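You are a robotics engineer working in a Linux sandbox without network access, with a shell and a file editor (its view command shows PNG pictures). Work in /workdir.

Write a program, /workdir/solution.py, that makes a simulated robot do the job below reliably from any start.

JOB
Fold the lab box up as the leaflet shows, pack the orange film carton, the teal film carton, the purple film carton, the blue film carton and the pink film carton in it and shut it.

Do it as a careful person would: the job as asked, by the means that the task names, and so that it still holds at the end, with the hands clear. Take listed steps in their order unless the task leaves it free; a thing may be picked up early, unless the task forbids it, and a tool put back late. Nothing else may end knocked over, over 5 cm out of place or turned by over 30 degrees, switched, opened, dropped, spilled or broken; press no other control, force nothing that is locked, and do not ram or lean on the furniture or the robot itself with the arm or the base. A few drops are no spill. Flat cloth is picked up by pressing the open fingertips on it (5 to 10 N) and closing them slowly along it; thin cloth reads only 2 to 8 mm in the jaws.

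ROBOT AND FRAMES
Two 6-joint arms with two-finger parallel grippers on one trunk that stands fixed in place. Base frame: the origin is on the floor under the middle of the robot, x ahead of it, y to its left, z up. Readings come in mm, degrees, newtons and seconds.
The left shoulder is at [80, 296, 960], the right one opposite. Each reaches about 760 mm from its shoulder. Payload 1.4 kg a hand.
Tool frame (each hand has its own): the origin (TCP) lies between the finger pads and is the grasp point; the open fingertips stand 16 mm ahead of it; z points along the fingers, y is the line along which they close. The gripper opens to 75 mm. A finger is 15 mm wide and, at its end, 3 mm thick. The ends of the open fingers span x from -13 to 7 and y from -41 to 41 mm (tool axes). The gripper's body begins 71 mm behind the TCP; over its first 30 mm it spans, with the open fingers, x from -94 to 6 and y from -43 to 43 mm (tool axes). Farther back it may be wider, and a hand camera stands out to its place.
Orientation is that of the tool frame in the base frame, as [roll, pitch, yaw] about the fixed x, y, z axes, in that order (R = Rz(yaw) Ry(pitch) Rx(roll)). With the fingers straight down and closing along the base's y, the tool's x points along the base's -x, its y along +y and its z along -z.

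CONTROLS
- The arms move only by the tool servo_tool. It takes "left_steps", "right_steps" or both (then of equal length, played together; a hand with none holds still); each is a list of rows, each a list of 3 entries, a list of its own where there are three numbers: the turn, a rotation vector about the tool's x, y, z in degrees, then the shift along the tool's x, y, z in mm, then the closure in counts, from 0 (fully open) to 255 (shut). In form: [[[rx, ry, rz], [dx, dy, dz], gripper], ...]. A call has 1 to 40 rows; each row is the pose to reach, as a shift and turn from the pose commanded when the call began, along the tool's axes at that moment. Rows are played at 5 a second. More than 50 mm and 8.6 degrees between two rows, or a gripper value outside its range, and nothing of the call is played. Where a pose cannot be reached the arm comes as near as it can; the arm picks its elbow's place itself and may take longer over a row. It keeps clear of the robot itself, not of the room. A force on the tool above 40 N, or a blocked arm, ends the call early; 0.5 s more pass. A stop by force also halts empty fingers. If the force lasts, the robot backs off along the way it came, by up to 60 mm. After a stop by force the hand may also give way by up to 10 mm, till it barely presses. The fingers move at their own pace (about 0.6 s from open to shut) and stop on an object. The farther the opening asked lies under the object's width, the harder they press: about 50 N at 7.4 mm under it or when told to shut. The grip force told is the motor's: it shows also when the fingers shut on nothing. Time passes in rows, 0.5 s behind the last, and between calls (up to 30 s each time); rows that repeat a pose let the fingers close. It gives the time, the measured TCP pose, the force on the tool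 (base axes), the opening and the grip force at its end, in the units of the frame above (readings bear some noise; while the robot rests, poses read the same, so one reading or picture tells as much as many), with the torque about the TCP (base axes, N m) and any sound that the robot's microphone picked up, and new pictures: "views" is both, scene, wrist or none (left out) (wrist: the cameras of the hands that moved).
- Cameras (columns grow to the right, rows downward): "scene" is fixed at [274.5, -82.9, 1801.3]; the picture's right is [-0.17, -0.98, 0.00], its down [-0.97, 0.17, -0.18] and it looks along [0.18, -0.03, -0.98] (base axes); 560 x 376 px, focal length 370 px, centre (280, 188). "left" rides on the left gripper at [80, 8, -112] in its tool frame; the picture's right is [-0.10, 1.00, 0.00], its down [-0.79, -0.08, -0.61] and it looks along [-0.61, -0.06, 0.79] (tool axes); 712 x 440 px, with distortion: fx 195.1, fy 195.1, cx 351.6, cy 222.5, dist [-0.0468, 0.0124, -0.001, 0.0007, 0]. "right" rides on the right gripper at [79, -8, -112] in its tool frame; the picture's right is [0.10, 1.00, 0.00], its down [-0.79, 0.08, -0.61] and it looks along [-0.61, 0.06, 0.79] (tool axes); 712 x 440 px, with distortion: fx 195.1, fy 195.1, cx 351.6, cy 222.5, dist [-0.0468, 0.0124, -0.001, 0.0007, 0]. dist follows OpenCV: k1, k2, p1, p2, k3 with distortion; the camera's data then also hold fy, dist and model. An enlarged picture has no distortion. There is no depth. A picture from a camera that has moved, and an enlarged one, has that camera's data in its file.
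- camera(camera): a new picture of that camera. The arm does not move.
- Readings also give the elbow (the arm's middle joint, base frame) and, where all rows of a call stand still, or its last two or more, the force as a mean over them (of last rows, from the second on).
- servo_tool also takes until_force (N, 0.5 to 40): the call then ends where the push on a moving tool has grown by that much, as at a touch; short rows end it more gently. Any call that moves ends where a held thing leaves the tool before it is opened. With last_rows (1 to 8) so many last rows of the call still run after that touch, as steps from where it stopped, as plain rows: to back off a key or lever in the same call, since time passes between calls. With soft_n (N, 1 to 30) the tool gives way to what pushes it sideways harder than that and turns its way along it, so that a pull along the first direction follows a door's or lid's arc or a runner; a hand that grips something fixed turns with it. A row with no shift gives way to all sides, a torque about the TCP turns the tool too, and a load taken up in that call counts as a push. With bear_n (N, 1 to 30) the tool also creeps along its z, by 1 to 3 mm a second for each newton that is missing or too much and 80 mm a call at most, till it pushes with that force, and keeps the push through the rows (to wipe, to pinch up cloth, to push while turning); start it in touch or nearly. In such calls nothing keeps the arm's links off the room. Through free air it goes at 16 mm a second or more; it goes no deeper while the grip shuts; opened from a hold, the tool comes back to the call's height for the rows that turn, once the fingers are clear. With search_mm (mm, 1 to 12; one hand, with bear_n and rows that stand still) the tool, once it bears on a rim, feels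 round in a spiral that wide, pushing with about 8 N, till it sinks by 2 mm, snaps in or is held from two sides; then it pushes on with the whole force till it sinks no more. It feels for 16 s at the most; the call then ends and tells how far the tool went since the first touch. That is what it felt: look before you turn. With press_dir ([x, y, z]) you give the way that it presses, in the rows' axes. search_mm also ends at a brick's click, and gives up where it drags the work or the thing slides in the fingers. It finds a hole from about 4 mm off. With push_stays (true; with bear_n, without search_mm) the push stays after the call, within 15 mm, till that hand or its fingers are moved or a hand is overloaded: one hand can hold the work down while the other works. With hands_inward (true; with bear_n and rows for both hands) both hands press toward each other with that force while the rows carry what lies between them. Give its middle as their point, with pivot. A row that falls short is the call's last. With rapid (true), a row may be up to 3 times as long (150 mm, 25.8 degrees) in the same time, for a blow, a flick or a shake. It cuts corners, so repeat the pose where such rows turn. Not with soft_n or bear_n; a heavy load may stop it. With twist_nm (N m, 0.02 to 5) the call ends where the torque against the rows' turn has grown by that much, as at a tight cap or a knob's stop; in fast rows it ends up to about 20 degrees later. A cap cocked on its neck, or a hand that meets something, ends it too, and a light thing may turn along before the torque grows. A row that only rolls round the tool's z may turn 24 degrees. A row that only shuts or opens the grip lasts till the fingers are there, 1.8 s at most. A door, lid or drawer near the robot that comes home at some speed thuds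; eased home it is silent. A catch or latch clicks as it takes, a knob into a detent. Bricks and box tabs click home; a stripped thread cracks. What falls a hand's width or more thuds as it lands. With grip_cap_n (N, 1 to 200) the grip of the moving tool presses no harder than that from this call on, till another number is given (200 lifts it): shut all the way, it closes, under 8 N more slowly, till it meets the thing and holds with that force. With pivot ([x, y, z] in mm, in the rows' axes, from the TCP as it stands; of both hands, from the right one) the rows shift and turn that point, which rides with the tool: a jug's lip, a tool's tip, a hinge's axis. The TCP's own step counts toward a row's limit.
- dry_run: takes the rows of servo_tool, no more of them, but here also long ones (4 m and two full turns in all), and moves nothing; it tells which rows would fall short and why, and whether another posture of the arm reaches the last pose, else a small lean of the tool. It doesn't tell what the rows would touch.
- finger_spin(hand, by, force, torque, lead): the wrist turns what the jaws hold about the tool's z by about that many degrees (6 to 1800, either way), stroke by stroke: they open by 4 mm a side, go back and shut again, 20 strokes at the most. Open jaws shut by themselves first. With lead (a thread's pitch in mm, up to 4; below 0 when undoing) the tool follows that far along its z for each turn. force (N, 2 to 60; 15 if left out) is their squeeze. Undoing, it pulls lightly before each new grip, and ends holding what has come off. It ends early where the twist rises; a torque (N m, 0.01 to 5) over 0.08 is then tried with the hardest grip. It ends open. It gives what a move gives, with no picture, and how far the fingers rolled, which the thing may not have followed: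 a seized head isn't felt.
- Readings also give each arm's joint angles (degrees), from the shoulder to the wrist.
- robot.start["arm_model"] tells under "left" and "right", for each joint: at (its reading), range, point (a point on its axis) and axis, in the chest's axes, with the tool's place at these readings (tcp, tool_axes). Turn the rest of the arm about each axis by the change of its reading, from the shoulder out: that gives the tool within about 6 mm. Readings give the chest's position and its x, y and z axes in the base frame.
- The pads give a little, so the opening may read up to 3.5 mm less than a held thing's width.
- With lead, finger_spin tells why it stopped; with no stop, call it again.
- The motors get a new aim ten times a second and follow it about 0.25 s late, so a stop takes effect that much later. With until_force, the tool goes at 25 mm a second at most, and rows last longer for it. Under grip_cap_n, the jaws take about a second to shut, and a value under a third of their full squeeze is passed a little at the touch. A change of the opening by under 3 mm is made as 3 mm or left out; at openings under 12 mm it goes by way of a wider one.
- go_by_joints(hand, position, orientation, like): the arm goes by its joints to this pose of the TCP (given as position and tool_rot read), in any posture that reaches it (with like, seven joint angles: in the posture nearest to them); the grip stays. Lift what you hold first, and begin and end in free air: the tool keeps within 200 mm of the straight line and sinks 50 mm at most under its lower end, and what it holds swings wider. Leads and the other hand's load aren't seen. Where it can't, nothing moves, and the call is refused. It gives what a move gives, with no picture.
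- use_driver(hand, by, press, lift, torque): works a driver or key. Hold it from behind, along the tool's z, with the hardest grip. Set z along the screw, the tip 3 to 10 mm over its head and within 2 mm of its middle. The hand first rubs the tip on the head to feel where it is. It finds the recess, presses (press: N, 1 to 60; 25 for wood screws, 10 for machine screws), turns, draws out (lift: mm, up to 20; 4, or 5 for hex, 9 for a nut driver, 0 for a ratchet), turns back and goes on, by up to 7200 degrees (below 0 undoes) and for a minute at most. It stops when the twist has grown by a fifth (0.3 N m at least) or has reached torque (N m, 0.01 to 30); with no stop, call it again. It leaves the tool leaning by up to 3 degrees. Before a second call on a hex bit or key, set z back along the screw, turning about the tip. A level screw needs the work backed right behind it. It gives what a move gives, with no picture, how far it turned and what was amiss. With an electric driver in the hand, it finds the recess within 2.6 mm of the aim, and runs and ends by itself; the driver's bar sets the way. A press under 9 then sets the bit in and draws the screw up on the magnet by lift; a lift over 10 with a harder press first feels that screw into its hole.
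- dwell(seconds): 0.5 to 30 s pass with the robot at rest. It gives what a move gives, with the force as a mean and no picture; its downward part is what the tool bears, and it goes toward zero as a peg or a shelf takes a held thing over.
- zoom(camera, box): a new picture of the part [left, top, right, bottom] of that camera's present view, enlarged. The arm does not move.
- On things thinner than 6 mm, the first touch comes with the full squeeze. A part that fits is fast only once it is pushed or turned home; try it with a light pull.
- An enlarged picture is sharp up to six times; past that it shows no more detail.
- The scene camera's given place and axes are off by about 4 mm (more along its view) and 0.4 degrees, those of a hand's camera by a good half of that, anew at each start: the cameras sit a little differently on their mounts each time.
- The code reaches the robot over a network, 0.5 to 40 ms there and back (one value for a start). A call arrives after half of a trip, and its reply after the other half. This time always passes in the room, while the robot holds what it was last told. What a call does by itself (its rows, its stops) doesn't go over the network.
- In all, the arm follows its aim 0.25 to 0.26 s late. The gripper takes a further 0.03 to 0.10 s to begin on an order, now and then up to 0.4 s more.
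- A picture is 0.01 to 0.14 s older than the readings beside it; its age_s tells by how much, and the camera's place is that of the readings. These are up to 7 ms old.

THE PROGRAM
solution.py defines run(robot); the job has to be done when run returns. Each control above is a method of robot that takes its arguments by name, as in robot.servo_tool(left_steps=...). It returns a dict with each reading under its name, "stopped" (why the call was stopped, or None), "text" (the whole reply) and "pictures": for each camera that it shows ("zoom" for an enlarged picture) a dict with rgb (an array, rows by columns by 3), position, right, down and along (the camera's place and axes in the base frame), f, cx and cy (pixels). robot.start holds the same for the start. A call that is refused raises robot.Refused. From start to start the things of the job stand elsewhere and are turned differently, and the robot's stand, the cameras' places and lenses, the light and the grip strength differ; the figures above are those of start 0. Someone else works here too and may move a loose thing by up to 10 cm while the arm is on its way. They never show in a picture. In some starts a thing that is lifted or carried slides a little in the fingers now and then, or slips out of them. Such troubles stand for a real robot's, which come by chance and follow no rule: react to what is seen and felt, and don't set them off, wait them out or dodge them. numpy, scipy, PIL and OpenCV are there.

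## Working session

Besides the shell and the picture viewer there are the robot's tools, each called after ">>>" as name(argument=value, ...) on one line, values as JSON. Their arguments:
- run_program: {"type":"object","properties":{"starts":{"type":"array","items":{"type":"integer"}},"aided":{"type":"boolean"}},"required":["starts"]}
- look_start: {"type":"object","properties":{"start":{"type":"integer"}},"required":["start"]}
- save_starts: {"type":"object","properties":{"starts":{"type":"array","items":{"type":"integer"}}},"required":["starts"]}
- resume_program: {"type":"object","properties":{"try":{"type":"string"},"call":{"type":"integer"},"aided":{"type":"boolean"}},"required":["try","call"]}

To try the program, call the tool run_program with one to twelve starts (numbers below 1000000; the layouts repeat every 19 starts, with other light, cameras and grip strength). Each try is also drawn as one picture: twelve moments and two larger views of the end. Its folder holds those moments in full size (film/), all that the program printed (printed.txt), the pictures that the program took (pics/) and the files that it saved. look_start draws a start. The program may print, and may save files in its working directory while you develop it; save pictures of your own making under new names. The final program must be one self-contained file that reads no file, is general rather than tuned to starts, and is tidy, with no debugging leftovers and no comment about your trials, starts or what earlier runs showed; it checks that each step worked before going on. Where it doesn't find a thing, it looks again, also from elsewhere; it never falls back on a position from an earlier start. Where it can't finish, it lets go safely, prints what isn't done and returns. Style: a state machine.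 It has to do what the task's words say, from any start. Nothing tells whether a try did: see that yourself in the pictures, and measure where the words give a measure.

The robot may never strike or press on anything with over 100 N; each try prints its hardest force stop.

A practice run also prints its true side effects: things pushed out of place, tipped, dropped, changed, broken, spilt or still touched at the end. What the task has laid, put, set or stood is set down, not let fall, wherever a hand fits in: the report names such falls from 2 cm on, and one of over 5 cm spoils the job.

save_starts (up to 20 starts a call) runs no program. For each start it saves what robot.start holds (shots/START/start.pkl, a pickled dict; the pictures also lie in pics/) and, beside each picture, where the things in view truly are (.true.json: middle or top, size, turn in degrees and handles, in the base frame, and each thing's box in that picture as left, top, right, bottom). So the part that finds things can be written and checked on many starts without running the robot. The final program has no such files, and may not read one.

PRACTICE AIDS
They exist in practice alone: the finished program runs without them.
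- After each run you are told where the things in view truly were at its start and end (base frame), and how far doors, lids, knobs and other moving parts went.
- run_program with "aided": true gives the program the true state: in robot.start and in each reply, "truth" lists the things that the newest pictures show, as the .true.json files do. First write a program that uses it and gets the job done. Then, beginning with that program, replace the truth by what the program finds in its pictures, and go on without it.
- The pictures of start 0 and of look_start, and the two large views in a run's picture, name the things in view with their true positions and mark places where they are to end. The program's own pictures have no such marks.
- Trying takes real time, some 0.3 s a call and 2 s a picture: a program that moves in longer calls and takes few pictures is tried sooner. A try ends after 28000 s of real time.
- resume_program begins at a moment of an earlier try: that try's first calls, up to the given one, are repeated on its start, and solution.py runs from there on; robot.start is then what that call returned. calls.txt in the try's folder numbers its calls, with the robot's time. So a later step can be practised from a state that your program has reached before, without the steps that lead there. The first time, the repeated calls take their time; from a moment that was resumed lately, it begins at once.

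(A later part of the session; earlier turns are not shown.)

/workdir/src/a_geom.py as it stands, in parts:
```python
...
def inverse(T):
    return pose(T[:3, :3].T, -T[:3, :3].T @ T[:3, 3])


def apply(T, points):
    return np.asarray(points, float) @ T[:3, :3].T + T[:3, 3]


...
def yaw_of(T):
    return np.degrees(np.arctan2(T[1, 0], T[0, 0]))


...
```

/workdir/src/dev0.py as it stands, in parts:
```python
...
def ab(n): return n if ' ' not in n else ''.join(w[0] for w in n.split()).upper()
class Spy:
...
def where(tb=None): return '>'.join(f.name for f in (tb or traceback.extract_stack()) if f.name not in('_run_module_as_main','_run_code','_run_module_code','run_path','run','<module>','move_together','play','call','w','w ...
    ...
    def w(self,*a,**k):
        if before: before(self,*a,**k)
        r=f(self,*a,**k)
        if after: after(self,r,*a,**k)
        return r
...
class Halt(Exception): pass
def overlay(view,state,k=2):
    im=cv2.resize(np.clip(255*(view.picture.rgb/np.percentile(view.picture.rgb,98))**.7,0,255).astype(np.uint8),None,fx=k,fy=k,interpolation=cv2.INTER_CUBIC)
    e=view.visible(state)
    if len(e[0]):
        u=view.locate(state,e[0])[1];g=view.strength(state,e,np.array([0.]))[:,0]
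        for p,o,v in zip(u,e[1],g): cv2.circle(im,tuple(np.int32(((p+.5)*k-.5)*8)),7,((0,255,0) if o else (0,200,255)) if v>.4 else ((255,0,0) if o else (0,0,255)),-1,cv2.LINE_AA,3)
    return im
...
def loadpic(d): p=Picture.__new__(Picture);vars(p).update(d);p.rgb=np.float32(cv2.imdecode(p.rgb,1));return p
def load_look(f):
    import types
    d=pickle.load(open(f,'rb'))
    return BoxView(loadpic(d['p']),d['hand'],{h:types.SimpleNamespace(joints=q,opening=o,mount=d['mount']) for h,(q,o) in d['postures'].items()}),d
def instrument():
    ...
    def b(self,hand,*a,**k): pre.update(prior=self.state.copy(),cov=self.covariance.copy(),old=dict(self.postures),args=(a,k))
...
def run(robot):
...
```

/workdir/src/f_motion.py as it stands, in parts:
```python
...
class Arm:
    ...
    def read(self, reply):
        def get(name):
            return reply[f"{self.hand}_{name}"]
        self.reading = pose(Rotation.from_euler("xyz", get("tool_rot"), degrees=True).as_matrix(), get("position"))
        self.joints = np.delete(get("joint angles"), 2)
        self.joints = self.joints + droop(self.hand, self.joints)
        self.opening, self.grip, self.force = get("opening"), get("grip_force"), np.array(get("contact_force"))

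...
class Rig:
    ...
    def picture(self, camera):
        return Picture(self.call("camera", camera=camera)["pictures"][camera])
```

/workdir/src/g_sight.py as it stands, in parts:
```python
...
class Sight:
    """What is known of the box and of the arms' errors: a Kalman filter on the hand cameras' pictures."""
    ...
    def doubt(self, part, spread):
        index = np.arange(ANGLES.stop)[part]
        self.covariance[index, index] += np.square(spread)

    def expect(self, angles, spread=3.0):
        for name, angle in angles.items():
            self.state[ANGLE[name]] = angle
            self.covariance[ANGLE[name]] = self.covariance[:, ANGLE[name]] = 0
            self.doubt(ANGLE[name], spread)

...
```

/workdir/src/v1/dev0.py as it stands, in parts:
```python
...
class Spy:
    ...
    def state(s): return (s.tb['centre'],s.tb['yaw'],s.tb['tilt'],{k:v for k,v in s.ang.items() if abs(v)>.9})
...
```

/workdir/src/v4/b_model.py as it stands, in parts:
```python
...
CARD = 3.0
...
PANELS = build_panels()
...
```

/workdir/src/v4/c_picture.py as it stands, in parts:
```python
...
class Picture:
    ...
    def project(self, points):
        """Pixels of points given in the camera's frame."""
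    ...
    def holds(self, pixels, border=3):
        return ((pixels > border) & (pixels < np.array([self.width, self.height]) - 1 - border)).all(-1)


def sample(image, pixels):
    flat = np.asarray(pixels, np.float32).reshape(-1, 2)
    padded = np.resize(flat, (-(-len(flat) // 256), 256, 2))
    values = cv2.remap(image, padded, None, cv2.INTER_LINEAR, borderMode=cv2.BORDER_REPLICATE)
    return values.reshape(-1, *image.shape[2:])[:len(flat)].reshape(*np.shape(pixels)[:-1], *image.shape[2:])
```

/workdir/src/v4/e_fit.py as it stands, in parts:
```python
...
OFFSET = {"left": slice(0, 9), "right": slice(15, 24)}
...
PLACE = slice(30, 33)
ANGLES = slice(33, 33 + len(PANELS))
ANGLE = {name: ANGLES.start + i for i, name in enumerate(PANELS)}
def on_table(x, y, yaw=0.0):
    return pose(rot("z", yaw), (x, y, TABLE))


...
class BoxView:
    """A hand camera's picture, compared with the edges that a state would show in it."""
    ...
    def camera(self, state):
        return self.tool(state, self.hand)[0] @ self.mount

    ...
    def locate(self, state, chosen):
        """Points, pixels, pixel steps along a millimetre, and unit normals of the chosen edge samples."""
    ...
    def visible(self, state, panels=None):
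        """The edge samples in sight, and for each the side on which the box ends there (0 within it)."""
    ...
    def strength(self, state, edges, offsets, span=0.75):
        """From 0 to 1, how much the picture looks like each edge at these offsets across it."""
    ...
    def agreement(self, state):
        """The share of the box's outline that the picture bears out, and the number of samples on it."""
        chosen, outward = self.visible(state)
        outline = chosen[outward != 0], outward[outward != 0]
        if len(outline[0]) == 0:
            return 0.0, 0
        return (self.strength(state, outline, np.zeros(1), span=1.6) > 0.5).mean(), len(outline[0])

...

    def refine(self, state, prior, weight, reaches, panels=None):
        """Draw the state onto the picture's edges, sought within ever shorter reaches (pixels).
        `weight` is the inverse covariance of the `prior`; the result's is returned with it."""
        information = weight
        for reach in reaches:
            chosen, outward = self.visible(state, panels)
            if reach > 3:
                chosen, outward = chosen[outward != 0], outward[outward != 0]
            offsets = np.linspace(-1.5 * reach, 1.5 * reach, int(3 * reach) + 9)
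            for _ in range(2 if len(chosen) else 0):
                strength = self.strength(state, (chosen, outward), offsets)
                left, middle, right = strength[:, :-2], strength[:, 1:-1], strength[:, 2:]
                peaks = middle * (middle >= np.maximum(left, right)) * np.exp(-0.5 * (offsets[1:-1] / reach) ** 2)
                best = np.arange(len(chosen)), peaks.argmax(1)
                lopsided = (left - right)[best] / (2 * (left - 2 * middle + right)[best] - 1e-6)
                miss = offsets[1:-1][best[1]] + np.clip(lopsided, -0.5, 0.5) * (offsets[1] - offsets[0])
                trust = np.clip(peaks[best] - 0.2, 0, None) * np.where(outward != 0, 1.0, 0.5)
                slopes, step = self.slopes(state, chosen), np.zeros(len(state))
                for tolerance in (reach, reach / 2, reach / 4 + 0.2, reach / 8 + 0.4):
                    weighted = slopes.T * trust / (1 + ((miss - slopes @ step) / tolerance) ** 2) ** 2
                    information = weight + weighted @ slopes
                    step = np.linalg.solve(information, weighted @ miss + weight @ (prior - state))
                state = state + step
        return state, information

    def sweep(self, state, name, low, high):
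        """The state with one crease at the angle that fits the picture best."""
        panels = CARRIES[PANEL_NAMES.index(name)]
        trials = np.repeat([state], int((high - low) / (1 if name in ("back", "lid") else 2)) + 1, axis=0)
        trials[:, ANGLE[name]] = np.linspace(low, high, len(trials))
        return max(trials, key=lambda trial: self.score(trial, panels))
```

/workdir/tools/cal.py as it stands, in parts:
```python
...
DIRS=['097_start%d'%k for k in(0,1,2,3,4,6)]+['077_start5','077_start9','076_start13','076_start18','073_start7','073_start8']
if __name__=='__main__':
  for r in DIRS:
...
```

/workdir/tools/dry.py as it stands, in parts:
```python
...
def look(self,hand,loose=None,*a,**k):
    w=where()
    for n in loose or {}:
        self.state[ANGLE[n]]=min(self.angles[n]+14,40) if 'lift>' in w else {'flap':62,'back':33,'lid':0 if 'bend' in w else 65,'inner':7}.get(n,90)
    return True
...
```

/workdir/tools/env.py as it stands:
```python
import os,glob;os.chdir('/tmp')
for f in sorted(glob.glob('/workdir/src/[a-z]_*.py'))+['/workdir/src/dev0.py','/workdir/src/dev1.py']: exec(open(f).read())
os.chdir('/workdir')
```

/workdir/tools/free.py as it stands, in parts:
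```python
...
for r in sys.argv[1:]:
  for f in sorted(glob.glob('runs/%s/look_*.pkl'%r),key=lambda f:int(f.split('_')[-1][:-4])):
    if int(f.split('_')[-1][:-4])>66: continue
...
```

```bash
cd /workdir; ./lg 107_start2 2900; ./lg 107_start4 2200; ./lg 107_start11 900 place_blank; ./lg 107_start19 1300
```

```text
== 107_start2
box [-1 1 0] [-1 -2] [-3 -4] [-2 -3] [-6 1] [-9 5]
# clear_space 66 66 orange l c15 [569 227 -50]; -> z2,-5
held 75 [0. 0. 0.] [0. 0. 0.] [10 -2 5 -1] 0
held 78 [8.3 0. 0. ] [0. 0. 0.] [1 2 3 0] 1 86 teal l c78 [652 143 83]; -> z-10,4 108 purple l c65 [629 16 12]; -> z-6,4
held 119 [0. 0. 0.] [0. 0. 0.] [7 2 4 -1] 8
held 122 [0. 0. 0.] [0. 0. 0.] [7 -2 1 -1] 9
put 130 True [520 284 740 75] [9 -2 0 0] 130 blue r c15 [605 -169 -49]; -> z15,-9 154 pink r c38 [711 -278 7]; -> z1,-2 {TIGHT joint pick x3, TIGHT joint set_jaws x1, TIGHT joint travel x1}
# place_blank 175
# lift_sides 198
look 214 l 0.83 190 FS 12/12
TEXT 219 row 2 (left hand): the force on the tool passed its limit at 40 N (the readings are from after the stop); CPM lift_sides>lift>stroke
look 223 l 0.81 180 FS 18/14
look 237 l 0.84 176 FS 25/27
TEXT 245 row 8 (left hand): LEFT lift_sides>lift>stroke . . {look x2}
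# fold_sides 290 >156
look 305 r 0.80 138 FS 89/90 FFE -20/-24 FBE -21/-23 >156
look 341 r 0.77 171 NS 97/86 NFE -4/-10 NBE -7/-10
# fold_ears 341 NS 94/86; >130
look 357 r 0.95 142 [-4 -1 0] FS 75/79 FBE 79/82 NS 93/86 >138 NS 83/76 NBE 91/85; NS 83/76 NBE 91/85; >130 FS 77/76 FFE 82/83 NS 83/76; >138 . . .
# roll_front_wall 401 . .
TEXT 443 row 3 (left hand): LEFT roll_front_wall>roll_front>persist
TEXT 453 heard: click, click roll_front_wall>press_tabs>clasp>persist .
# square_back_ears 459 . >133 . >142 .
# crease_lid 487 .
TEXT 527 row 9 (right hand): LEFT crease_lid>lift>stroke . . . . . >112 . >121 flap 59/66; >150 flap 60/66 NW 97/92; flap 60/66; flap 60/66;
look 649 r 0.80 128 FW -4/14
look 662 r 0.88 141 FW 11/23
look 676 r 0.85 143 FW 25/35 >147 >160 {look x3}
# raise_back_wall 713
look 730 r 0.95 197 [1 4 0] FW 90/103 .
# pack 754 754 orange l c0 [448 284 -90]; -> z6,-1
look 777 l 0.95 88 [4 -3 -1] NW 96/89 777 teal l c0 [544 200 75]; -> z4,-4 FW 90/103; 802 purple l c0 [520 284 75]; -> z4,-2 823 blue r c0 [556 -232 75]; -> z15,-5
held 836 [6. 0. 0.] [0. 0. 0.] [0 -4 3 0] 0
look 839 r 0.66 127 850 pink r c0 [532 -304 75]; -> z17,-5
# shut 873
look 889 l 0.98 159 [0 -4 0] lid 55/57 flap 80/66 FW 90/103 lid 66/66 flap 72/66 FW 90/103; lid 90/95 FW 90/102;
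END 907 t=1960 flap 85 NW 89 NFE 90 inner 102 lid 95 NBE 90 back 88 FW 102 rim 77 front 90 NS 90 FFE 90 FS 90 FBE 89
== 107_start4
box [0 0 0] [-1 0] [1 0] [1 0] [-3 1] [-2 3]
# clear_space 66 66 orange l c15 [530 87 20]; -> z3,-1 86 purple l c15 [523 15 -12]; -> z3,-1 106 blue r c0 [501 -86 -9]; -> z19,-2 128 pink r c0 [522 -213 37]; -> z16,-5 150 teal l c60 [628 211 -11]; -> z-3,-0
held 166 [0. 0. 0.] [0. 0. 0.] [9 1 4 0] 0
put 174 True [436 380 740 -60] [7 4 0 -1] {TIGHT joint travel x1, TIGHT joint settle x1, TIGHT joint pick x1}
# place_blank 174
# lift_sides 197 FS 24/0;
look 228 l 0.96 180 [4 1 0] FS 23/0
look 242 l 0.96 180 [4 1 0] FS 23/0
look 256 l 0.98 182 [4 1 0] FS 22/0
TEXT 278 row 5 (left hand): LEFT lift_sides>lift>stroke
TROUBLE 296 the far side does not come up lift_sides>lift
TEXT 320 row 13 (left hand): the arm was blocked (arm near the robot's body); CPM lift_sides>lift>stroke>travel
TROUBLE 320 row 13 (left hand): the arm was blocked (arm near the robot's body); the commanded pose is now the measured one lift_sides>lift>stroke>travel
TEXT 330 row 11 (left hand): the arm was blocked (arm near the robot's body); CPM lift_sides>lift>stroke>travel
TROUBLE 330 row 11 (left hand): the arm was blocked (arm near the robot's body); the commanded pose is now the measured one lift_sides>lift>stroke>travel
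TEXT 340 row 11 (left hand): the arm was blocked (arm near the robot's body); CPM lift_sides>lift>stroke>travel
TROUBLE 340 row 11 (left hand): the arm was blocked (arm near the robot's body); the commanded pose is now the measured one lift_sides>lift>stroke>travel
TROUBLE 346 None
END 353 t=637 FS 34 {look x4, TIGHT body travel x3}
== 107_start11
# place_blank 152
# lift_sides 175 . . .
TEXT 221 row 14 (left hand): the arm was blocked (arm near the robot's body); CPM lift_sides>lift>stroke>travel
TROUBLE 221 row 14 (left hand): the arm was blocked (arm near the robot's body); the commanded pose is now the measured one lift_sides>lift>stroke>travel
TEXT 231 row 12 (left hand): the arm was blocked (ar …… ); CPM lift_sides>lift>stroke>travel
TROUBLE 241 row 12 (left hand): the arm was blocked (arm near the robot's body); the commanded pose is now the measured one lift_sides>lift>stroke>travel
TEXT 251 row 12 (left hand): the arm was blocked (arm near the robot's body); CPM lift_sides>lift>stroke>travel
TROUBLE 251 row 12 (left hand): the arm was blocked (arm near the robot's body); the commanded pose is now the measured one lift_sides>lift>stroke>travel
TROUBLE 255 None
END 262 t=440 FS 31 {TIGHT body travel x4, TIGHT body withdraw x1}
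== 107_start19
box [1 0 0] [0 0] [-4 -2] [-2 1] [-3 1] [-4 7]
# clear_space 66 66 blue r c28 [559 -57 19]; -> no 61.0 69 blue r c15 [521 -111 19]; -> z17,-5 89 teal l c42 [627 187 90]; -> z-4,2
held 100 [0. 0. 0.] [0. 0. 0.] [-2 -1 2 -1] 7
held 104 [2.1 0. 0. ] [0. 0. 0.] [-2 2 -3 -1] 6 112 purple l c28 [602 59 5]; -> z-2,8 134 pink r c116 [723 -173 38]; -> z-7,3
TEXT 146 row 5 (right hand): LEFT clear_space>pick
TROUBLE 146 row 5 (right hand): the held thing left the tool; the commanded pose is now the measured one clear_space> …… earch pink 248 pink r c134 [734 -181 46]; -> no 72.0
search pink 273 pink r c134 [735 -181 45]; -> no 72.0
search pink 298 pink r c134 [733 -181 46]; -> no 72.0
search pink 323 pink r c134 [735 -182 45]; -> no 72.0
search pink 348 pink r c134 [735 -181 44]; -> no 72.0
search pink 373 pink r c134 [733 -181 43]; -> no 72.0
search pink 398 pink r c134 [726 -176 37]; -> no 72.0
search pink 423 pink r c134 [733 -181 44]; -> no 72.0
search pink 448 pink r c134 [733 -182 45]; -> no 72.0
search pink 473 pink r c134 [734 -181 45]; -> no 72.0
search pink 498 pink r c134 [734 -182 48]; -> no 72.0
search pink 523 pink r c134 [734 -180 45]; -> no 72.0
search pink 548 pink r c134 [734 -184 45]; -> no 72.0
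search pink 573 pink r c134 [733 -182 44]; -> no 72.0
search pink
END 599 t=844
```

```bash
cd /workdir && python3 - <<'E'
s=open('lg').read()
s=s.replace("        if l.startswith('TIGHT')","        l=l.replace('; the commanded pose is now the measured one','').replace('; CPM','').replace('(the readings are from after the stop)','').replace('the force on the tool passed its limit','FORCE').replace(' hand)',')')\n        if l.startswith('TROUBLE') and 'row' in l: o+=' TROUBLE';continue\n        if l.startswith('TIGHT')")
open('lg','w').write(s)
E
./lg 107_start7 2400; ./lg 107_start8 2999
```

```text
== 107_start7
box [-1 0 0] [-3 -3] [-6 -3] [-3 -4] [-4 -1] [-3 0]
# clear_space 66 66 blue r c25 [542 15 94]; -> z-2,-3 86 pink l c51 [516 98 -10]; -> z16,-5 110 orange l c15 [582 391 -19]; -> z5,4
held 119 [1.5 0. 0. ] [0. 0. 0.] [1 -8 1 -1] 1 129 teal l c65 [620 57 -78]; -> z-3,5
held 140 [0. 0. 0.] [0. 0. 0.] [8 -7 2 -2] 8
held 143 [0. 0. 0.] [0. 0. 0.] [5 2 2 -1] 8 {TIGHT joint travel x1, TIGHT joint pick x1}
# place_blank 151
# lift_sides 173 .
TEXT 197 row 7 (left): LEFT lift_sides>lift>stroke .
look 215 l 0.99 147 [4 2 0] FS 33/31 NS 8/14; . .
# fold_sides 256 >156
look 271 r 0.80 147 FS 89/90 FFE -20/-23 FBE -20/-22 >156 NS 95/87 NFE -15/-13 NBE -13/-13;
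# fold_ears 307 NS 94/87; >130 FS 78/79 FBE 85/84 NS 94/87; >138 . >130 . >138 . . .
# roll_front_wall 367 . .
TEXT 418 heard: click, click roll_front_wall>press_tabs>clasp>persist .
# square_back_ears 424 . >133 . >142 .
# crease_lid 452 . . . . . . >112 . >121 flap 59/67; >150
look 585 r 0.90 155 [0 4 -1] flap 59/67 NW 76/94 >168
look 593 r 0.91 128 [1 4 -1] flap 59/67 NW 104/104 flap 59/67; flap 59/67; flap 59/67;
look 625 r 0.83 131 flap 59/67 FW 6/13 flap 59/67 FW 35/42; >147 >158 {look x5}
# raise_back_wall 689 flap 59/67; flap 59/67;
look 706 r 0.96 200 [-2 7 0] flap 59/67 FW 90/103
TROUBLE 716 the wing was missed raise_back_wall>set_crease>bend_back_wall flap 59/67;
look 728 r 0.96 200 [-1 5 0] flap 59/67 FW 90/103
TROUBLE 738 the wing was missed raise_back_wall>set_crease>bend_back_wall flap 59/67;
look 750 r 0.96 200 [0 6 0] flap 59/67 FW 90/103
TROUBLE 760 the wing was missed raise_back_wall>set_crease>bend_back_wall flap 59/67;
TROUBLE 782 the wing was missed raise_back_wall>set_crease>bend_back_wall
TROUBLE 788 None
END 795 t=1806 inner 85 NW 104 rim 94 FFE 90 front 89 NBE 91 flap 67 FW 103 NFE 90 FS 90 NS 90 FBE 91 {look x1}
== 107_start8
box [0 0 0] [-1 -2] [-3 -2] [-2 3] [2 1] [2 2]
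# clear_space 66 66 orange l c0 [369 307 34]; -> z6,-1 87 purple l c15 [536 57 -66]; -> z4,2
held 98 [7.4 0. 0. ] [0. 0. 0.] [-2 0 2 0] 1
held 101 [7.8 0. -0. ] [0. 0. 0.] [0 0 3 0] 1 109 blue r c0 [504 -154 10]; -> z16,-4
TEXT 121 row 6 (right): LEFT clear_space>lay_down>travel TROUBLE
search blue 148 blue r c0 [505 -149 7]; -> z16,-6 168 pink r c15 [512 -219 0]; -> z16,-4
held 182 [5.4 0. 0. ] [0. 0. 0.] [0 -1 5 -1] 0 190 teal l c0 [508 354 6]; -> z5,-3
held 201 [5. 0. 0.] [0. 0. 0.] [-1 -2 2 -1] 1
held 204 [5. 0. 0.] [0. 0. 0.] [1 1 0 -1] 1
# place_blank 212
look 234 l 0.89 240 [7 0 1]
# lift_sides 245
look 261 l 1.00 193 [5 2 1] FS 12/12
TEXT 267 row 19 (left): LEFT lift_sides>lift>stroke
look 271 l 0.99 185 [6 2 0] FS 16/15
TEXT 276 row 2 (left): LEFT lift_sides>lift>stroke
look 280 l 0.99 186 [7 1 0] FS 18/16
TEXT 285 row 2 (left): LEFT lift_sides>lift>stroke .
TEXT 336 row 14 (left): LEFT lift_sides>lift>stroke .
TEXT 345 row 6 (left): FORCE at 43 N  lift_sides>lift>stroke .
TEXT 354 row 2 (left): FORCE at 46 N  lift_sides>lift>stroke .
TEXT 363 row 2 (left): FORCE at 58 N  lift_sides>lift>stroke .
TEXT 372 row 5 (left): FORCE …… ok 589 l 0.94 224 [4 0 -1] front 89/89
# square_back_ears 589 . >133 . >142 .
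# crease_lid 617 .
TEXT 657 row 3 (right): LEFT crease_lid>lift>stroke . . .
TEXT 696 row 9 (right): LEFT crease_lid>lift>stroke . . >112 . >150 . .
TEXT 777 row 11 (right): LEFT crease_lid>lift>stroke . . >147 . >153 FW 89/103;
# raise_back_wall 818 FW 89/103; .
# pack 859 859 orange l c0 [292 404 -30]; -> z7,1 882 teal l c0 [364 428 -75]; -> z8,1 905 purple l c0 [448 284 -90]; -> z5,0 930 blue r c0 [544 -148 -90]; -> z15,-5
look 953 r 0.70 119 [-1 -8 0] 953 pink r c0 [544 -220 -90]; -> z15,-5
look 965 r 0.83 142 [3 -11 0]
put 971 False [318 43 743 1] [-8 0 27 0]
look 974 r 0.84 152 [3 -11 0]
put 978 False [318 43 743 1] [-6 -1 27 0]
put 987 False [317 44 743 1] [-7 1 27 0]
TROUBLE 987 the pink carton does not go in pack>pack
search pink 1023 pink r c0 [544 -211 -93]; -> z16,-4
put 1043 False [318 44 743 1] [-7 1 27 0]
put 1051 False [318 43 743 1] [-6 0 27 0]
put 1059 False [318 42 743 1] [-5 1 27 0]
TROUBLE 1059 the pink carton does not go in pack>pack
held 1063 [0. 0. 0.] [0. 0. 0.] [3 1 15 -1] 0
search pink 1097 pink r c0 [547 -211 87]; -> z17,-4
put 1115 False [318 44 743 1] [-8 0 27 0]
put 1124 False [319 42 743 1] [-8 -1 27 0]
put 1133 False [318 42 743 1] [-9 -1 27 0]
TROUBLE 1133 the pink carton does not go in pack>pack
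held 1137 [5.4 0. 0. ] [0. 0. 0.] [1 1 6 0] 2
search pink 1171 pink r c0 [550 -223 -92]; -> z15,-4
put 1187 False [318 43 743 1] [-7 1 28 0]
put 1196 False [318 43 743 1] [-9 0 28 0]
put 1205 False [317 44 743 1] [-7 -2 28 0]
TROUBLE 1205 the pink carton does not go in pack>pack
held 1209 [2.3 0. 0. ] [0. 0. 0.] [0 1 9 -1] 1
TROUBLE 1223 None
END 1230 t=2338 rim 90 front 89 NFE 90 inner 89 NS 89 FFE 90 flap 58 FS 89 back 32 lid -2 FW 103 NW 90 NBE 88 FBE 86 {look x10}
```

```bash
cd /workdir && cat tools/ov.py; grep -m3 "look" runs/107_start4/log.txt | tail -2; python3 tools/ov.py 1.6 107_8:953,965,234 107_4:228
```

```text
exec(open('/workdir/tools/env.py').read())
k=float(sys.argv[1]);ims=[]
for a in sys.argv[2:]:
    r,n=a.split(':')
    for i in n.split(','):
        v,d=load_look(glob.glob('runs/%s*/look_%s.pkl'%(r,i) if len(r)==3 else 'runs/%s_start%s/look_%s.pkl'%(*r.split('_'),i))[0]);im=overlay(v,d['state'],2)
        im=cv2.resize(im,None,fx=k/2,fy=k/2,interpolation=cv2.INTER_AREA);cv2.putText(im,r+':'+i,(3,14),0,.5,(255,255,0));ims.append(im)
c=1 if k>1.2 else 2 if k>.7 else 3
while len(ims)%c: ims.append(ims[0]*0)
cv2.imwrite('view/m.png',np.vstack([np.hstack(ims[i:i+c]) for i in range(0,len(ims),c)])[...,::-1])
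  look 228 l  0.96 180 [4 1 0] FS 23/0
  look 242 l  0.96 180 [4 1 0] FS 23/0
```

View /workdir/view/m.png

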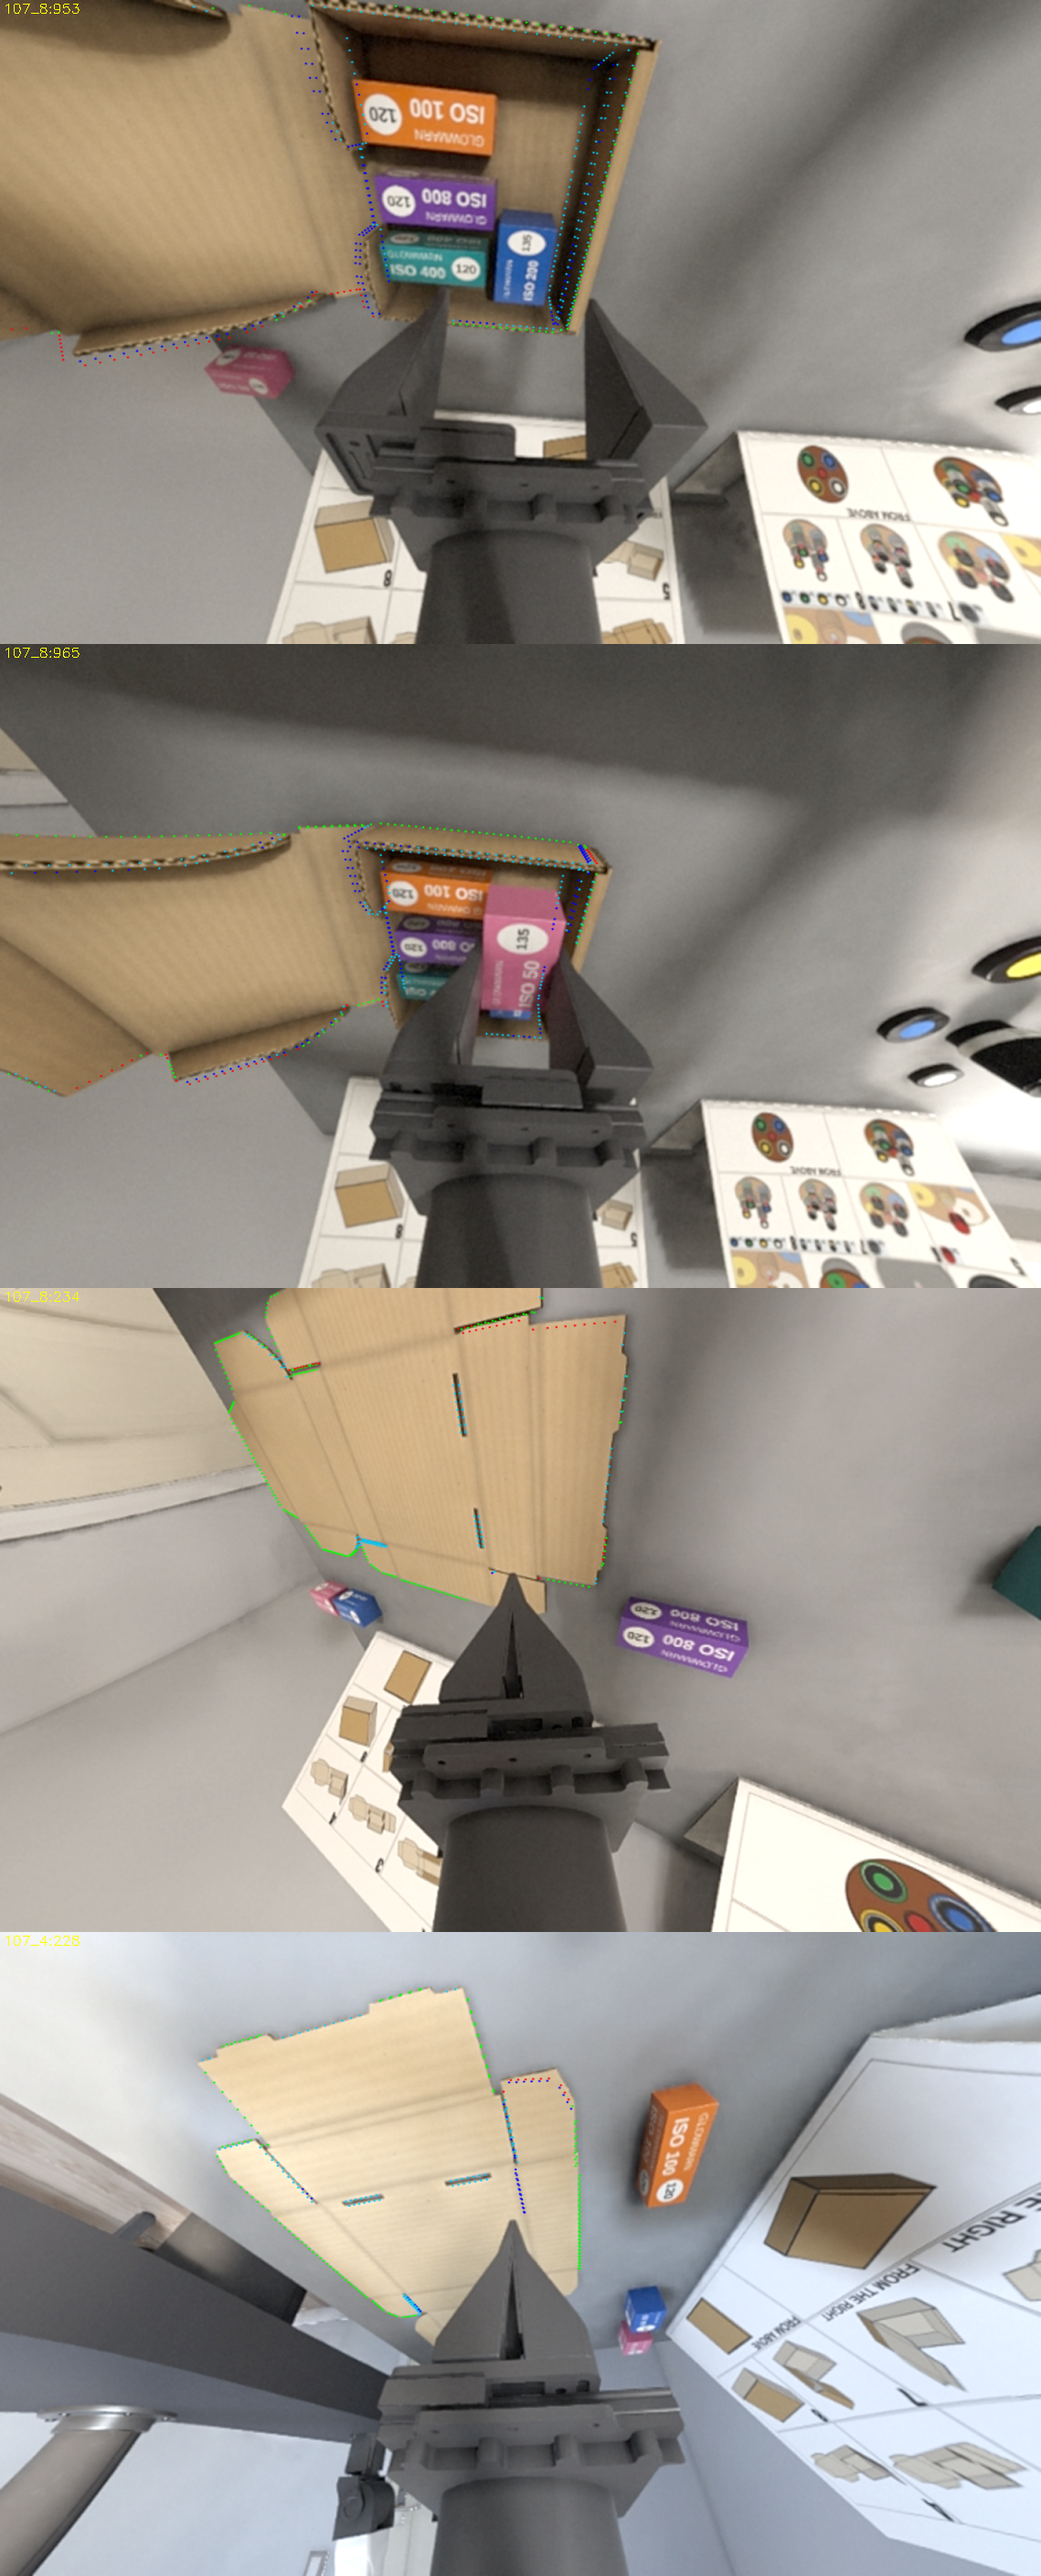

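```bash
cd /workdir && cat > tools/ov.py <<'E'
exec(open('/workdir/tools/env.py').read())
def crop(v,st,lab,W=520,H=400):
    im=overlay(v,st,2);u=v.locate(st,v.visible(st)[0])[1]*2;a,b=np.int32(np.maximum(u.min(0)-25,0)),np.int32(u.max(0)+25);im=im[a[1]:b[1],a[0]:b[0]]
    k=min(W/im.shape[1],H/im.shape[0]);im=cv2.resize(im,None,fx=k,fy=k,interpolation=cv2.INTER_AREA)[:H,:W];o=np.zeros((H,W,3),np.uint8);o[:im.shape[0],:im.shape[1]]=im;cv2.putText(o,lab,(3,14),0,.5,(255,255,0));return o
def sheet(ims,c=3):
    c=min(c,len(ims))
    while len(ims)%c: ims.append(ims[0]*0)
    cv2.imwrite('view/m.png',np.vstack([np.hstack(ims[i:i+c]) for i in range(0,len(ims),c)])[...,::-1])
if __name__=='__main__':
  k=float(sys.argv[1]);ims=[]
  for a in sys.argv[2:]:
    r,n=a.split(':')
    for i in n.split(','):
        v,d=load_look('runs/%s_start%s/look_%s.pkl'%(*r.split('_'),i.rstrip('r')));st=pickle.load(open('view/replay_%s.pkl'%r,'rb'))[int(i[:-1])] if i[-1]=='r' else d['state'];ims.append(crop(v,st,r+':'+i,int(520*k),int(400*k)))
  sheet(ims,3 if k<=1 else 2)
E
grep -h "look" runs/107_start7/log.txt | sed -n '20,36p' | cut -c3-70; python3 tools/ov.py 1 107_2:649,713 107_7:585,706,689,577
```

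```text
look 444 r  1.00 124  FS 91/? FBE 90/92
look 452 r  1.00 124  NS 91/89 NBE 91/92
look 484 r  0.97 194  flap 11/14
look 498 r  0.99 189  flap 27/28
look 512 r  0.97 188  flap 39/39
look 526 r  1.00 219  NW 8/12
look 540 r  1.00 209  NW 27/26
look 554 r  1.00 207  NW 39/37
look 569 r  0.99 106  flap 55/56
look 577 r  0.98 137  flap 59/67
look 585 r  0.90 155 [ 0  4 -1] flap 59/67 NW 76/94
look 593 r  0.91 128 [ 1  4 -1] flap 59/67 NW 104/104
look 599 l  1.00 257  flap 59/67
look 607 l  0.99 250  flap 59/67
look 612 r  1.00 229  flap 59/67
look 625 r  0.83 131  flap 59/67 FW 6/13
look 638 r  0.88 146  flap 59/67 FW 7/20
```

View /workdir/view/m.png

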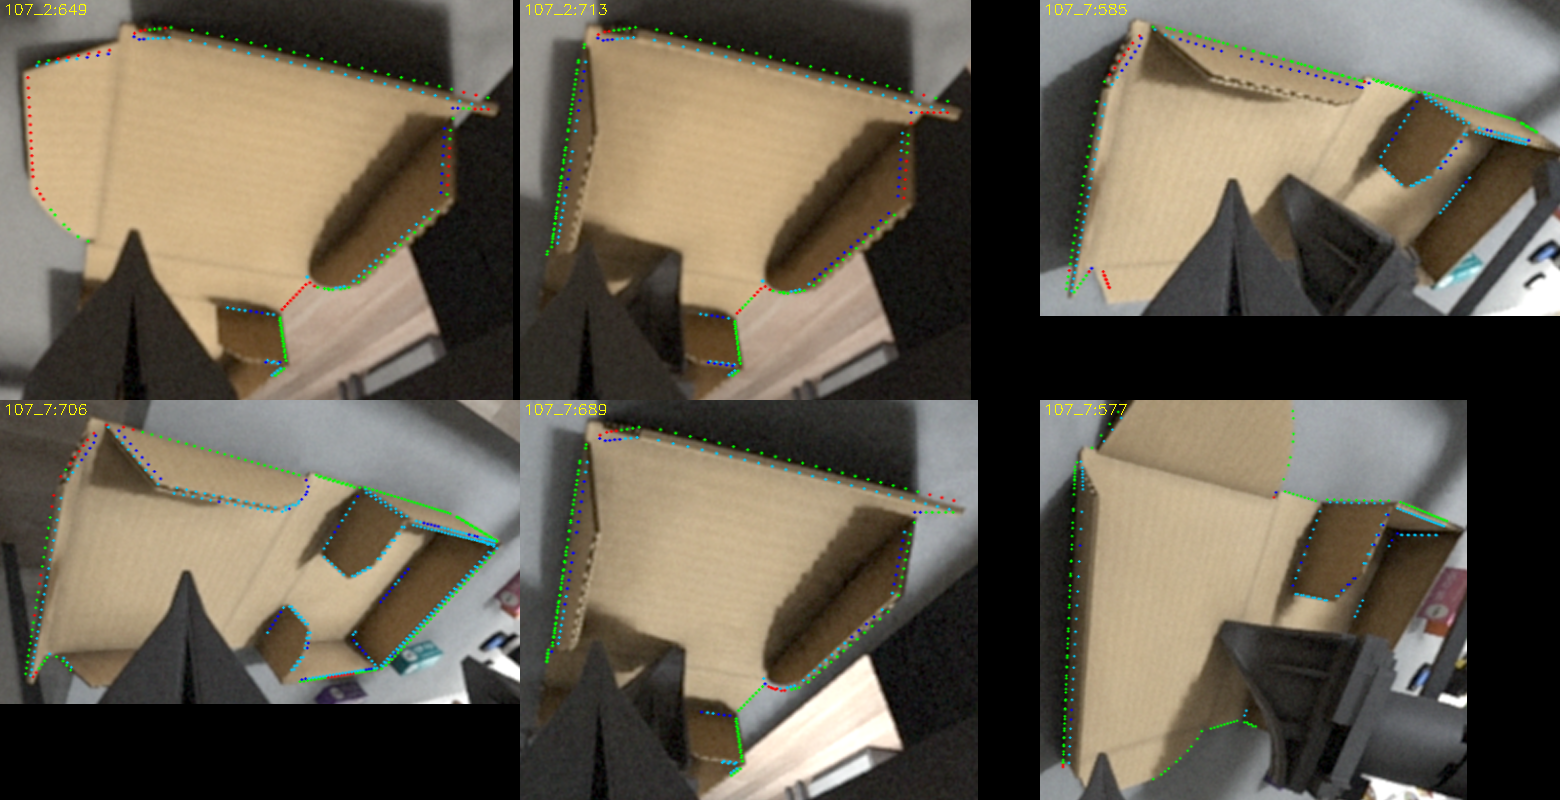

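```bash
cd /workdir && cat > /tmp/t.py <<'E'
exec(open('/workdir/tools/env.py').read())
k=2.9;X,Y=np.meshgrid(np.arange(-140,140,1/k),np.arange(-315,190,1/k),indexing='ij');P=np.dstack([X,Y,0*X+CARD]);acc=0;ws=0
for r in ('107_start7','107_start2','107_start8'):
  for f in glob.glob('runs/%s/look_??.pkl'%r):
    v,d=load_look(f);st=d['state'];cam=inverse(on_table(*st[PLACE]))@v.camera(st);Q=apply(inverse(cam),P);u=v.picture.project(Q)
    dv=P-cam[:3,3];dist=np.linalg.norm(dv,axis=-1);w=v.picture.holds(u)*(u[...,1]<200)*(-dv[...,2]/dist)**8/dist**4
    im=sample(v.picture.rgb,u);im/=np.percentile(im[w>0],90);acc=acc+im*w[...,None];ws=ws+w
im=np.uint8(np.clip(acc/(ws[...,None]+1e-30)*220,0,255))
for p in PANELS.values():
    for x,y in p[3]: cv2.circle(im,(int((y+315)*k*8),int((x+140)*k*8)),14,(255,0,0),-1,cv2.LINE_AA,3)
cv2.imwrite('view/m.png',im[...,::-1])
E
python3 /tmp/t.py
```

```text
(no output)
```

View /workdir/view/m.png

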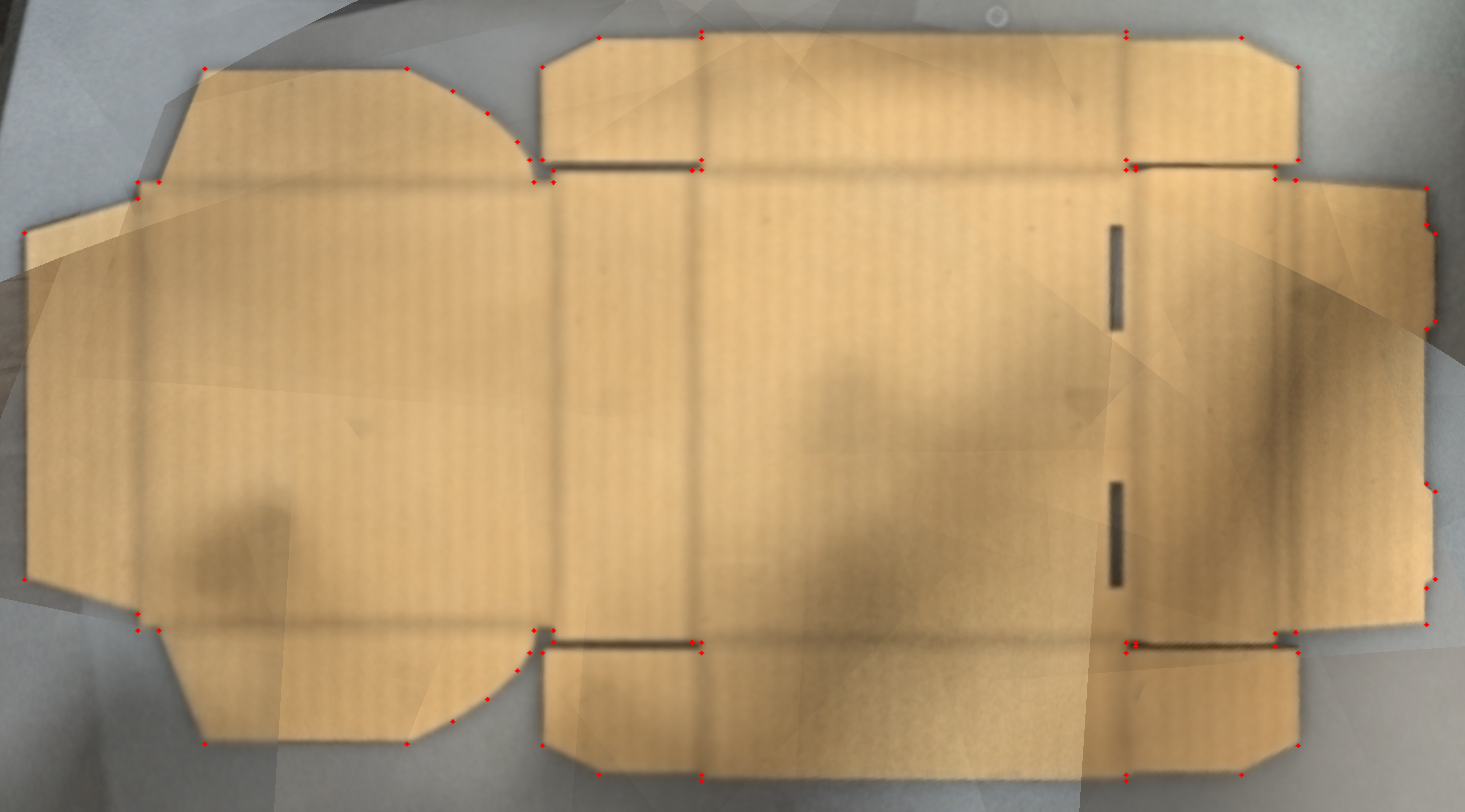

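```bash
cd /workdir && cat > tools/replay.py <<'E'
# replay.py 'code' run... : re-run the filter on recorded looks
import os;os.environ['OMP_NUM_THREADS']=os.environ['OPENBLAS_NUM_THREADS']='1'
exec(open('/workdir/tools/env.py').read())
import types,multiprocessing
cv2.setNumThreads(1);NS=types.SimpleNamespace;SHOW=5
exec(sys.argv[1])
def one(r):
    fs=sorted(glob.glob('runs/%s/look_*.pkl'%r.replace('_','_start')),key=lambda f:int(f.split('_')[-1][:-4]));s=None;E=[];A=[];bad=[];out={};t0=time.time();G=[];stale=[]
    for f in fs:
        n=int(f.split('_')[-1][:-4]);d=pickle.load(open(f,'rb'));p=loadpic(d['p'])
        rig=NS(arms={h:NS(joints=q,opening=o,mount=d['mount']) for h,(q,o) in d['postures'].items()},picture=lambda h:p)
        if s is None: s=Sight(rig);prev=d['prior']
        s.rig=rig;s.postures=dict(d['old'])
        if 'survey' not in d['where'] and hasattr(s,'settle_errors') and not hasattr(s,'_x'): s.settle_errors();s._x=1
        if not np.allclose(prev[PLACE],d['prior'][PLACE]) and not np.allclose(last[PLACE],d['prior'][PLACE]): s.state[PLACE]=d['prior'][PLACE]
        for k,i in ANGLE.items():
            if prev[i]!=d['prior'][i] and d['prior'][i]==round(d['prior'][i]): s.expect({k:d['prior'][i]},d['cov'][i,i]**.5)
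        a,k=d['args'];a=list(a);loose=(a[0] if a else 0) or {}
        if loose: a[0]={m:(min(lo,max(d['ang'][m]-12,-45 if 'ear' in m else -3)),max(hi,d['ang'][m]+3)) if m in d['seen'] else (lo,hi) for m,(lo,hi) in loose.items()}
        ok=s.look(d['hand'],*a,**k);prev=d['state'];last=d['prior'];v,st=s.last;out[n]=st;G.append(v.agreement(st)[0])
        t=d['things']['lab box'];D=inverse(on_table(*t['centre'][:2],t['yaw']-180))@on_table(*st[PLACE]);e=np.r_[D[:2,3],yaw_of(D)]
        if 'survey' in d['where']: continue
        E.append(e)
        if not ok: bad.append((99,'%d:NO'%n))
        if abs(e).max()>4.5: bad.append((abs(e).max()*1.3,'%d:%s'%(n,e.round().astype(int))))
        for m in d['seen']:
            x=st[ANGLE[m]]-d['ang'][m]
            if m in loose:
                A.append(x)
                if abs(x)>5: bad.append((abs(x),'%d:%s %.0f/%.0f'%(n,ab(m),st[ANGLE[m]],d['ang'][m])))
            elif m not in('rim','inner'): stale.append(x)
    pickle.dump(out,open('view/replay_%s.pkl'%r,'wb'));E=np.array(E);A=np.abs(A)
    return '%s box rms %s max %s ang %.1f >5:%d/%d stale>5:%d share %.3f %.1fs | '%(r,np.sqrt((E**2).mean(0)),abs(E).max(0).round().astype(int),np.sqrt((A**2).mean()),(A>5).sum(),len(A),(np.abs(stale)>5).sum(),np.mean(G),(time.time()-t0)/len(fs))+' '.join(b for _,b in sorted(bad)[::-1][:SHOW])
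import re
for o in multiprocessing.Pool(2).imap(one,sys.argv[2:]): print(re.sub(' +',' ',o).replace('[ ','['))
E
time python3 tools/replay.py '' 107_8 107_2 107_7 107_4 107_11
```

```text
107_8 box rms [2.7 4.3 0.4] max [7 12 1] ang 3.3 >5:4/55 stale>5:9 share 0.943 0.1s | 1127:[3 -12 0] 1054:[3 -12 0] 1118:[3 -12 0] 1190:[3 -12 0] 1183:[3 -12 0]
107_2 box rms [1.7 2. 0.5] max [5 5 1] ang 5.5 >5:13/51 stale>5:51 share 0.925 0.1s | 649:FW -4/14 889:flap 79/66 713:FW 90/103 662:FW 11/23 341:NS 98/86
107_7 box rms [1.5 2.2 0.4] max [4 7 1] ang 5.3 >5:9/46 stale>5:28 share 0.966 0.1s | 585:NW 76/94 652:FW 18/33 689:FW 90/103 638:FW 7/20 706:[-2 7 0]
107_4 box rms [3.2 0.7 0.3] max [5 1 1] ang 8.5 >5:1/8 stale>5:0 share 0.981 0.1s | 214:FS 24/0 296:[5 1 0] 282:[5 1 0]
107_11 box rms [1.6 1.4 0.4] max [3 2 1] ang 2.3 >5:0/3 stale>5:0 share 0.962 0.1s | 
real	0m17.155s
user	0m30.452s
sys	0m0.295s
```

```bash
cd /workdir && cat > /tmp/v.py <<'E'
P=dict(dedup=1,wo=1,whole=1,clip=15,creep=0,freeze=0,twice=0,base=.25,rw=1,play=1,peaks=1,sp=4,fold=20)
def shares(s,pixels,along,normals):
    apart=np.float32(pixels[:,None]-pixels);spacing=np.maximum(5*np.linalg.norm(along,axis=1),P['sp'])[:,None]
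    across=apart[...,0]*normals[:,:1]+apart[...,1]*normals[:,1:];lengthwise=apart[...,0]*normals[:,1:]-apart[...,1]*normals[:,:1]
    return 1/(np.clip(1.5-np.abs(across)/1.5,0,1)*np.clip(1-np.abs(lengthwise)/spacing,0,1)).sum(1)
BoxView.shares=shares
def score(self,state,panels=None):
    edges=self.visible(state,None if P['whole'] else panels)
    if len(edges[0])==0: return 0.
    w=self.shares(*self.locate(state,edges[0])[1:]) if P['dedup'] else 1
    return (self.strength(state,edges,np.array([-.4,.4])).mean(1)-P['base'])@(w*(1+(P['wo']-1)*np.abs(edges[1])))
BoxView.score=score
import inspect,textwrap
src=open('/workdir/src/e_fit.py').read();r=textwrap.dedent(src[src.index('    def refine'):src.index('    def sweep')])
r=r.replace("np.where(outward != 0, 1.0, 0.5)","np.where(outward != 0, 1.0, 0.5)*(self.shares(*self.locate(state,chosen)[1:]) if P['rw'] else 1)");exec(r);BoxView.refine=refine
_i=BoxView.__init__
def init(self,*a):
    _i(self,*a)
    if P['clip']:
        rgb=self.picture.rgb;hsv=cv2.cvtColor(cv2.GaussianBlur(rgb,(0,0),1),cv2.COLOR_RGB2HSV);w=self.features[...,0]
        m=cv2.erode(np.uint8((abs(hsv[...,0]-37)<12)&(w>.07)),np.ones((7,7)))>0
        if m.sum()>200: self.features[...,0]=np.minimum(w,np.percentile(w[m],P['clip']))
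BoxView.__init__=init
_v=Sight.view
def view(self,hand):
    if P['creep']: self.doubt(ANGLES,P['creep']*(abs(self.state[ANGLES])>8)*(self.covariance.diagonal()[ANGLES]>.003))
    return _v(self,hand)
Sight.view=view
def settle(self):
    if P['freeze']:
        for part in OFFSET.values(): self.covariance[part]*=P['freeze'];self.covariance[:,part]*=P['freeze']
Sight.settle_errors=settle
E
R="107_8 107_2 107_7 107_4"; for p in "clip=0,rw=0" "clip=0" "clip=40" "clip=40,freeze=.01"; do echo "$p"; python3 tools/replay.py "exec(open('/tmp/v.py').read());P.update($p);SHOW=4" $R; done
```

```text
clip=0,rw=0
107_8 box rms [2.7 1.2 0.4] max [7 5 1] ang 2.7 >5:3/55 stale>5:8 share 0.968 0.2s | 465:NS 100/85 280:[7 1 0] 289:[7 2 0] 234:[7 0 1]
107_2 box rms [1.8 2.4 0.5] max [5 9 1] ang 3.5 >5:7/51 stale>5:26 share 0.933 0.2s | 862:[2 -9 0] 889:flap 76/66 873:[2 -8 1] 262:NS 4/14
107_7 box rms [1.4 1.1 0.4] max [4 2 1] ang 2.7 >5:2/46 stale>5:3 share 0.978 0.2s | 307:NBE -0/-13 307:NS 95/87
107_4 box rms [3.2 0.7 0.3] max [5 1 1] ang 2.1 >5:0/8 stale>5:0 share 0.982 0.1s | 296:[5 1 0] 282:[5 1 0]
clip=0
107_8 box rms [2.1 1.1 0.4] max [6 4 1] ang 1.8 >5:1/55 stale>5:19 share 0.969 0.2s | 894:[6 1 0] 317:[6 2 0] 303:[6 2 0] 882:[5 0 0]
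107_2 box rms [1.5 1.9 0.4] max [5 6 1] ang 3.0 >5:4/51 stale>5:23 share 0.942 0.2s | 889:flap 78/66 262:NS 5/14 850:[0 -6 0] 365:NS 83/76
107_7 box rms [1.1 1.1 0.4] max [3 2 1] ang 3.1 >5:3/46 stale>5:3 share 0.976 0.2s | 307:NBE 2/-13 307:NS 95/87 681:FW 91/85
107_4 box rms [3.4 0.8 0.3] max [6 1 1] ang 2.5 >5:0/8 stale>5:0 share 0.982 0.1s | 296:[6 1 0] 282:[5 1 0] 256:[5 1 0] 242:[5 1 0]
clip=40
107_8 box rms [1.9 1.6 0.4] max [6 4 1] ang 1.7 >5:1/55 stale>5:19 share 0.956 0.2s | 859:NO 317:[6 2 0] 303:[6 1 0] 289:[5 2 0]
107_2 box rms [1.2 2. 0.4] max [3 6 1] ang 2.8 >5:2/51 stale>5:14 share 0.926 0.2s | 889:flap 78/66 262:NS 5/14 850:[-2 -6 0] 823:[0 -5 -1]
107_7 box rms [1.3 1.1 0.5] max [4 3 1] ang 3.1 >5:3/46 stale>5:4 share 0.969 0.2s | 307:NBE 2/-13 307:NS 95/87 331:NS 84/79
107_4 box rms [3.4 0.9 0.3] max [6 2 1] ang 2.7 >5:0/8 stale>5:0 share 0.977 0.1s | 296:[6 1 0] 282:[5 1 0] 256:[5 1 0] 242:[5 2 0]
clip=40,freeze=.01
107_8 box rms [1.8 1.6 0.5] max [6 5 1] ang 1.9 >5:2/55 stale>5:19 share 0.955 0.2s | 859:NO 317:[6 2 0] 303:[6 1 0] 330:NS 8/14
107_2 box rms [1.5 2.2 0.4] max [4 6 1] ang 6.9 >5:3/51 stale>5:10 share 0.922 0.2s | 459:front 44/89 889:flap 77/66 262:NS 5/14 459:[1 6 -1]
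107_7 box rms [1.4 1.1 0.4] max [4 3 1] ang 3.2 >5:4/46 stale>5:6 share 0.968 0.2s | 307:NBE 2/-13 307:NS 95/87 331:NS 84/79 331:NBE 89/84
107_4 box rms [3.4 0.9 0.3] max [5 1 1] ang 3.0 >5:0/8 stale>5:0 share 0.977 0.1s | 296:[5 1 0] 282:[5 1 0] 242:[5 1 0] 256:[5 1 0]
```

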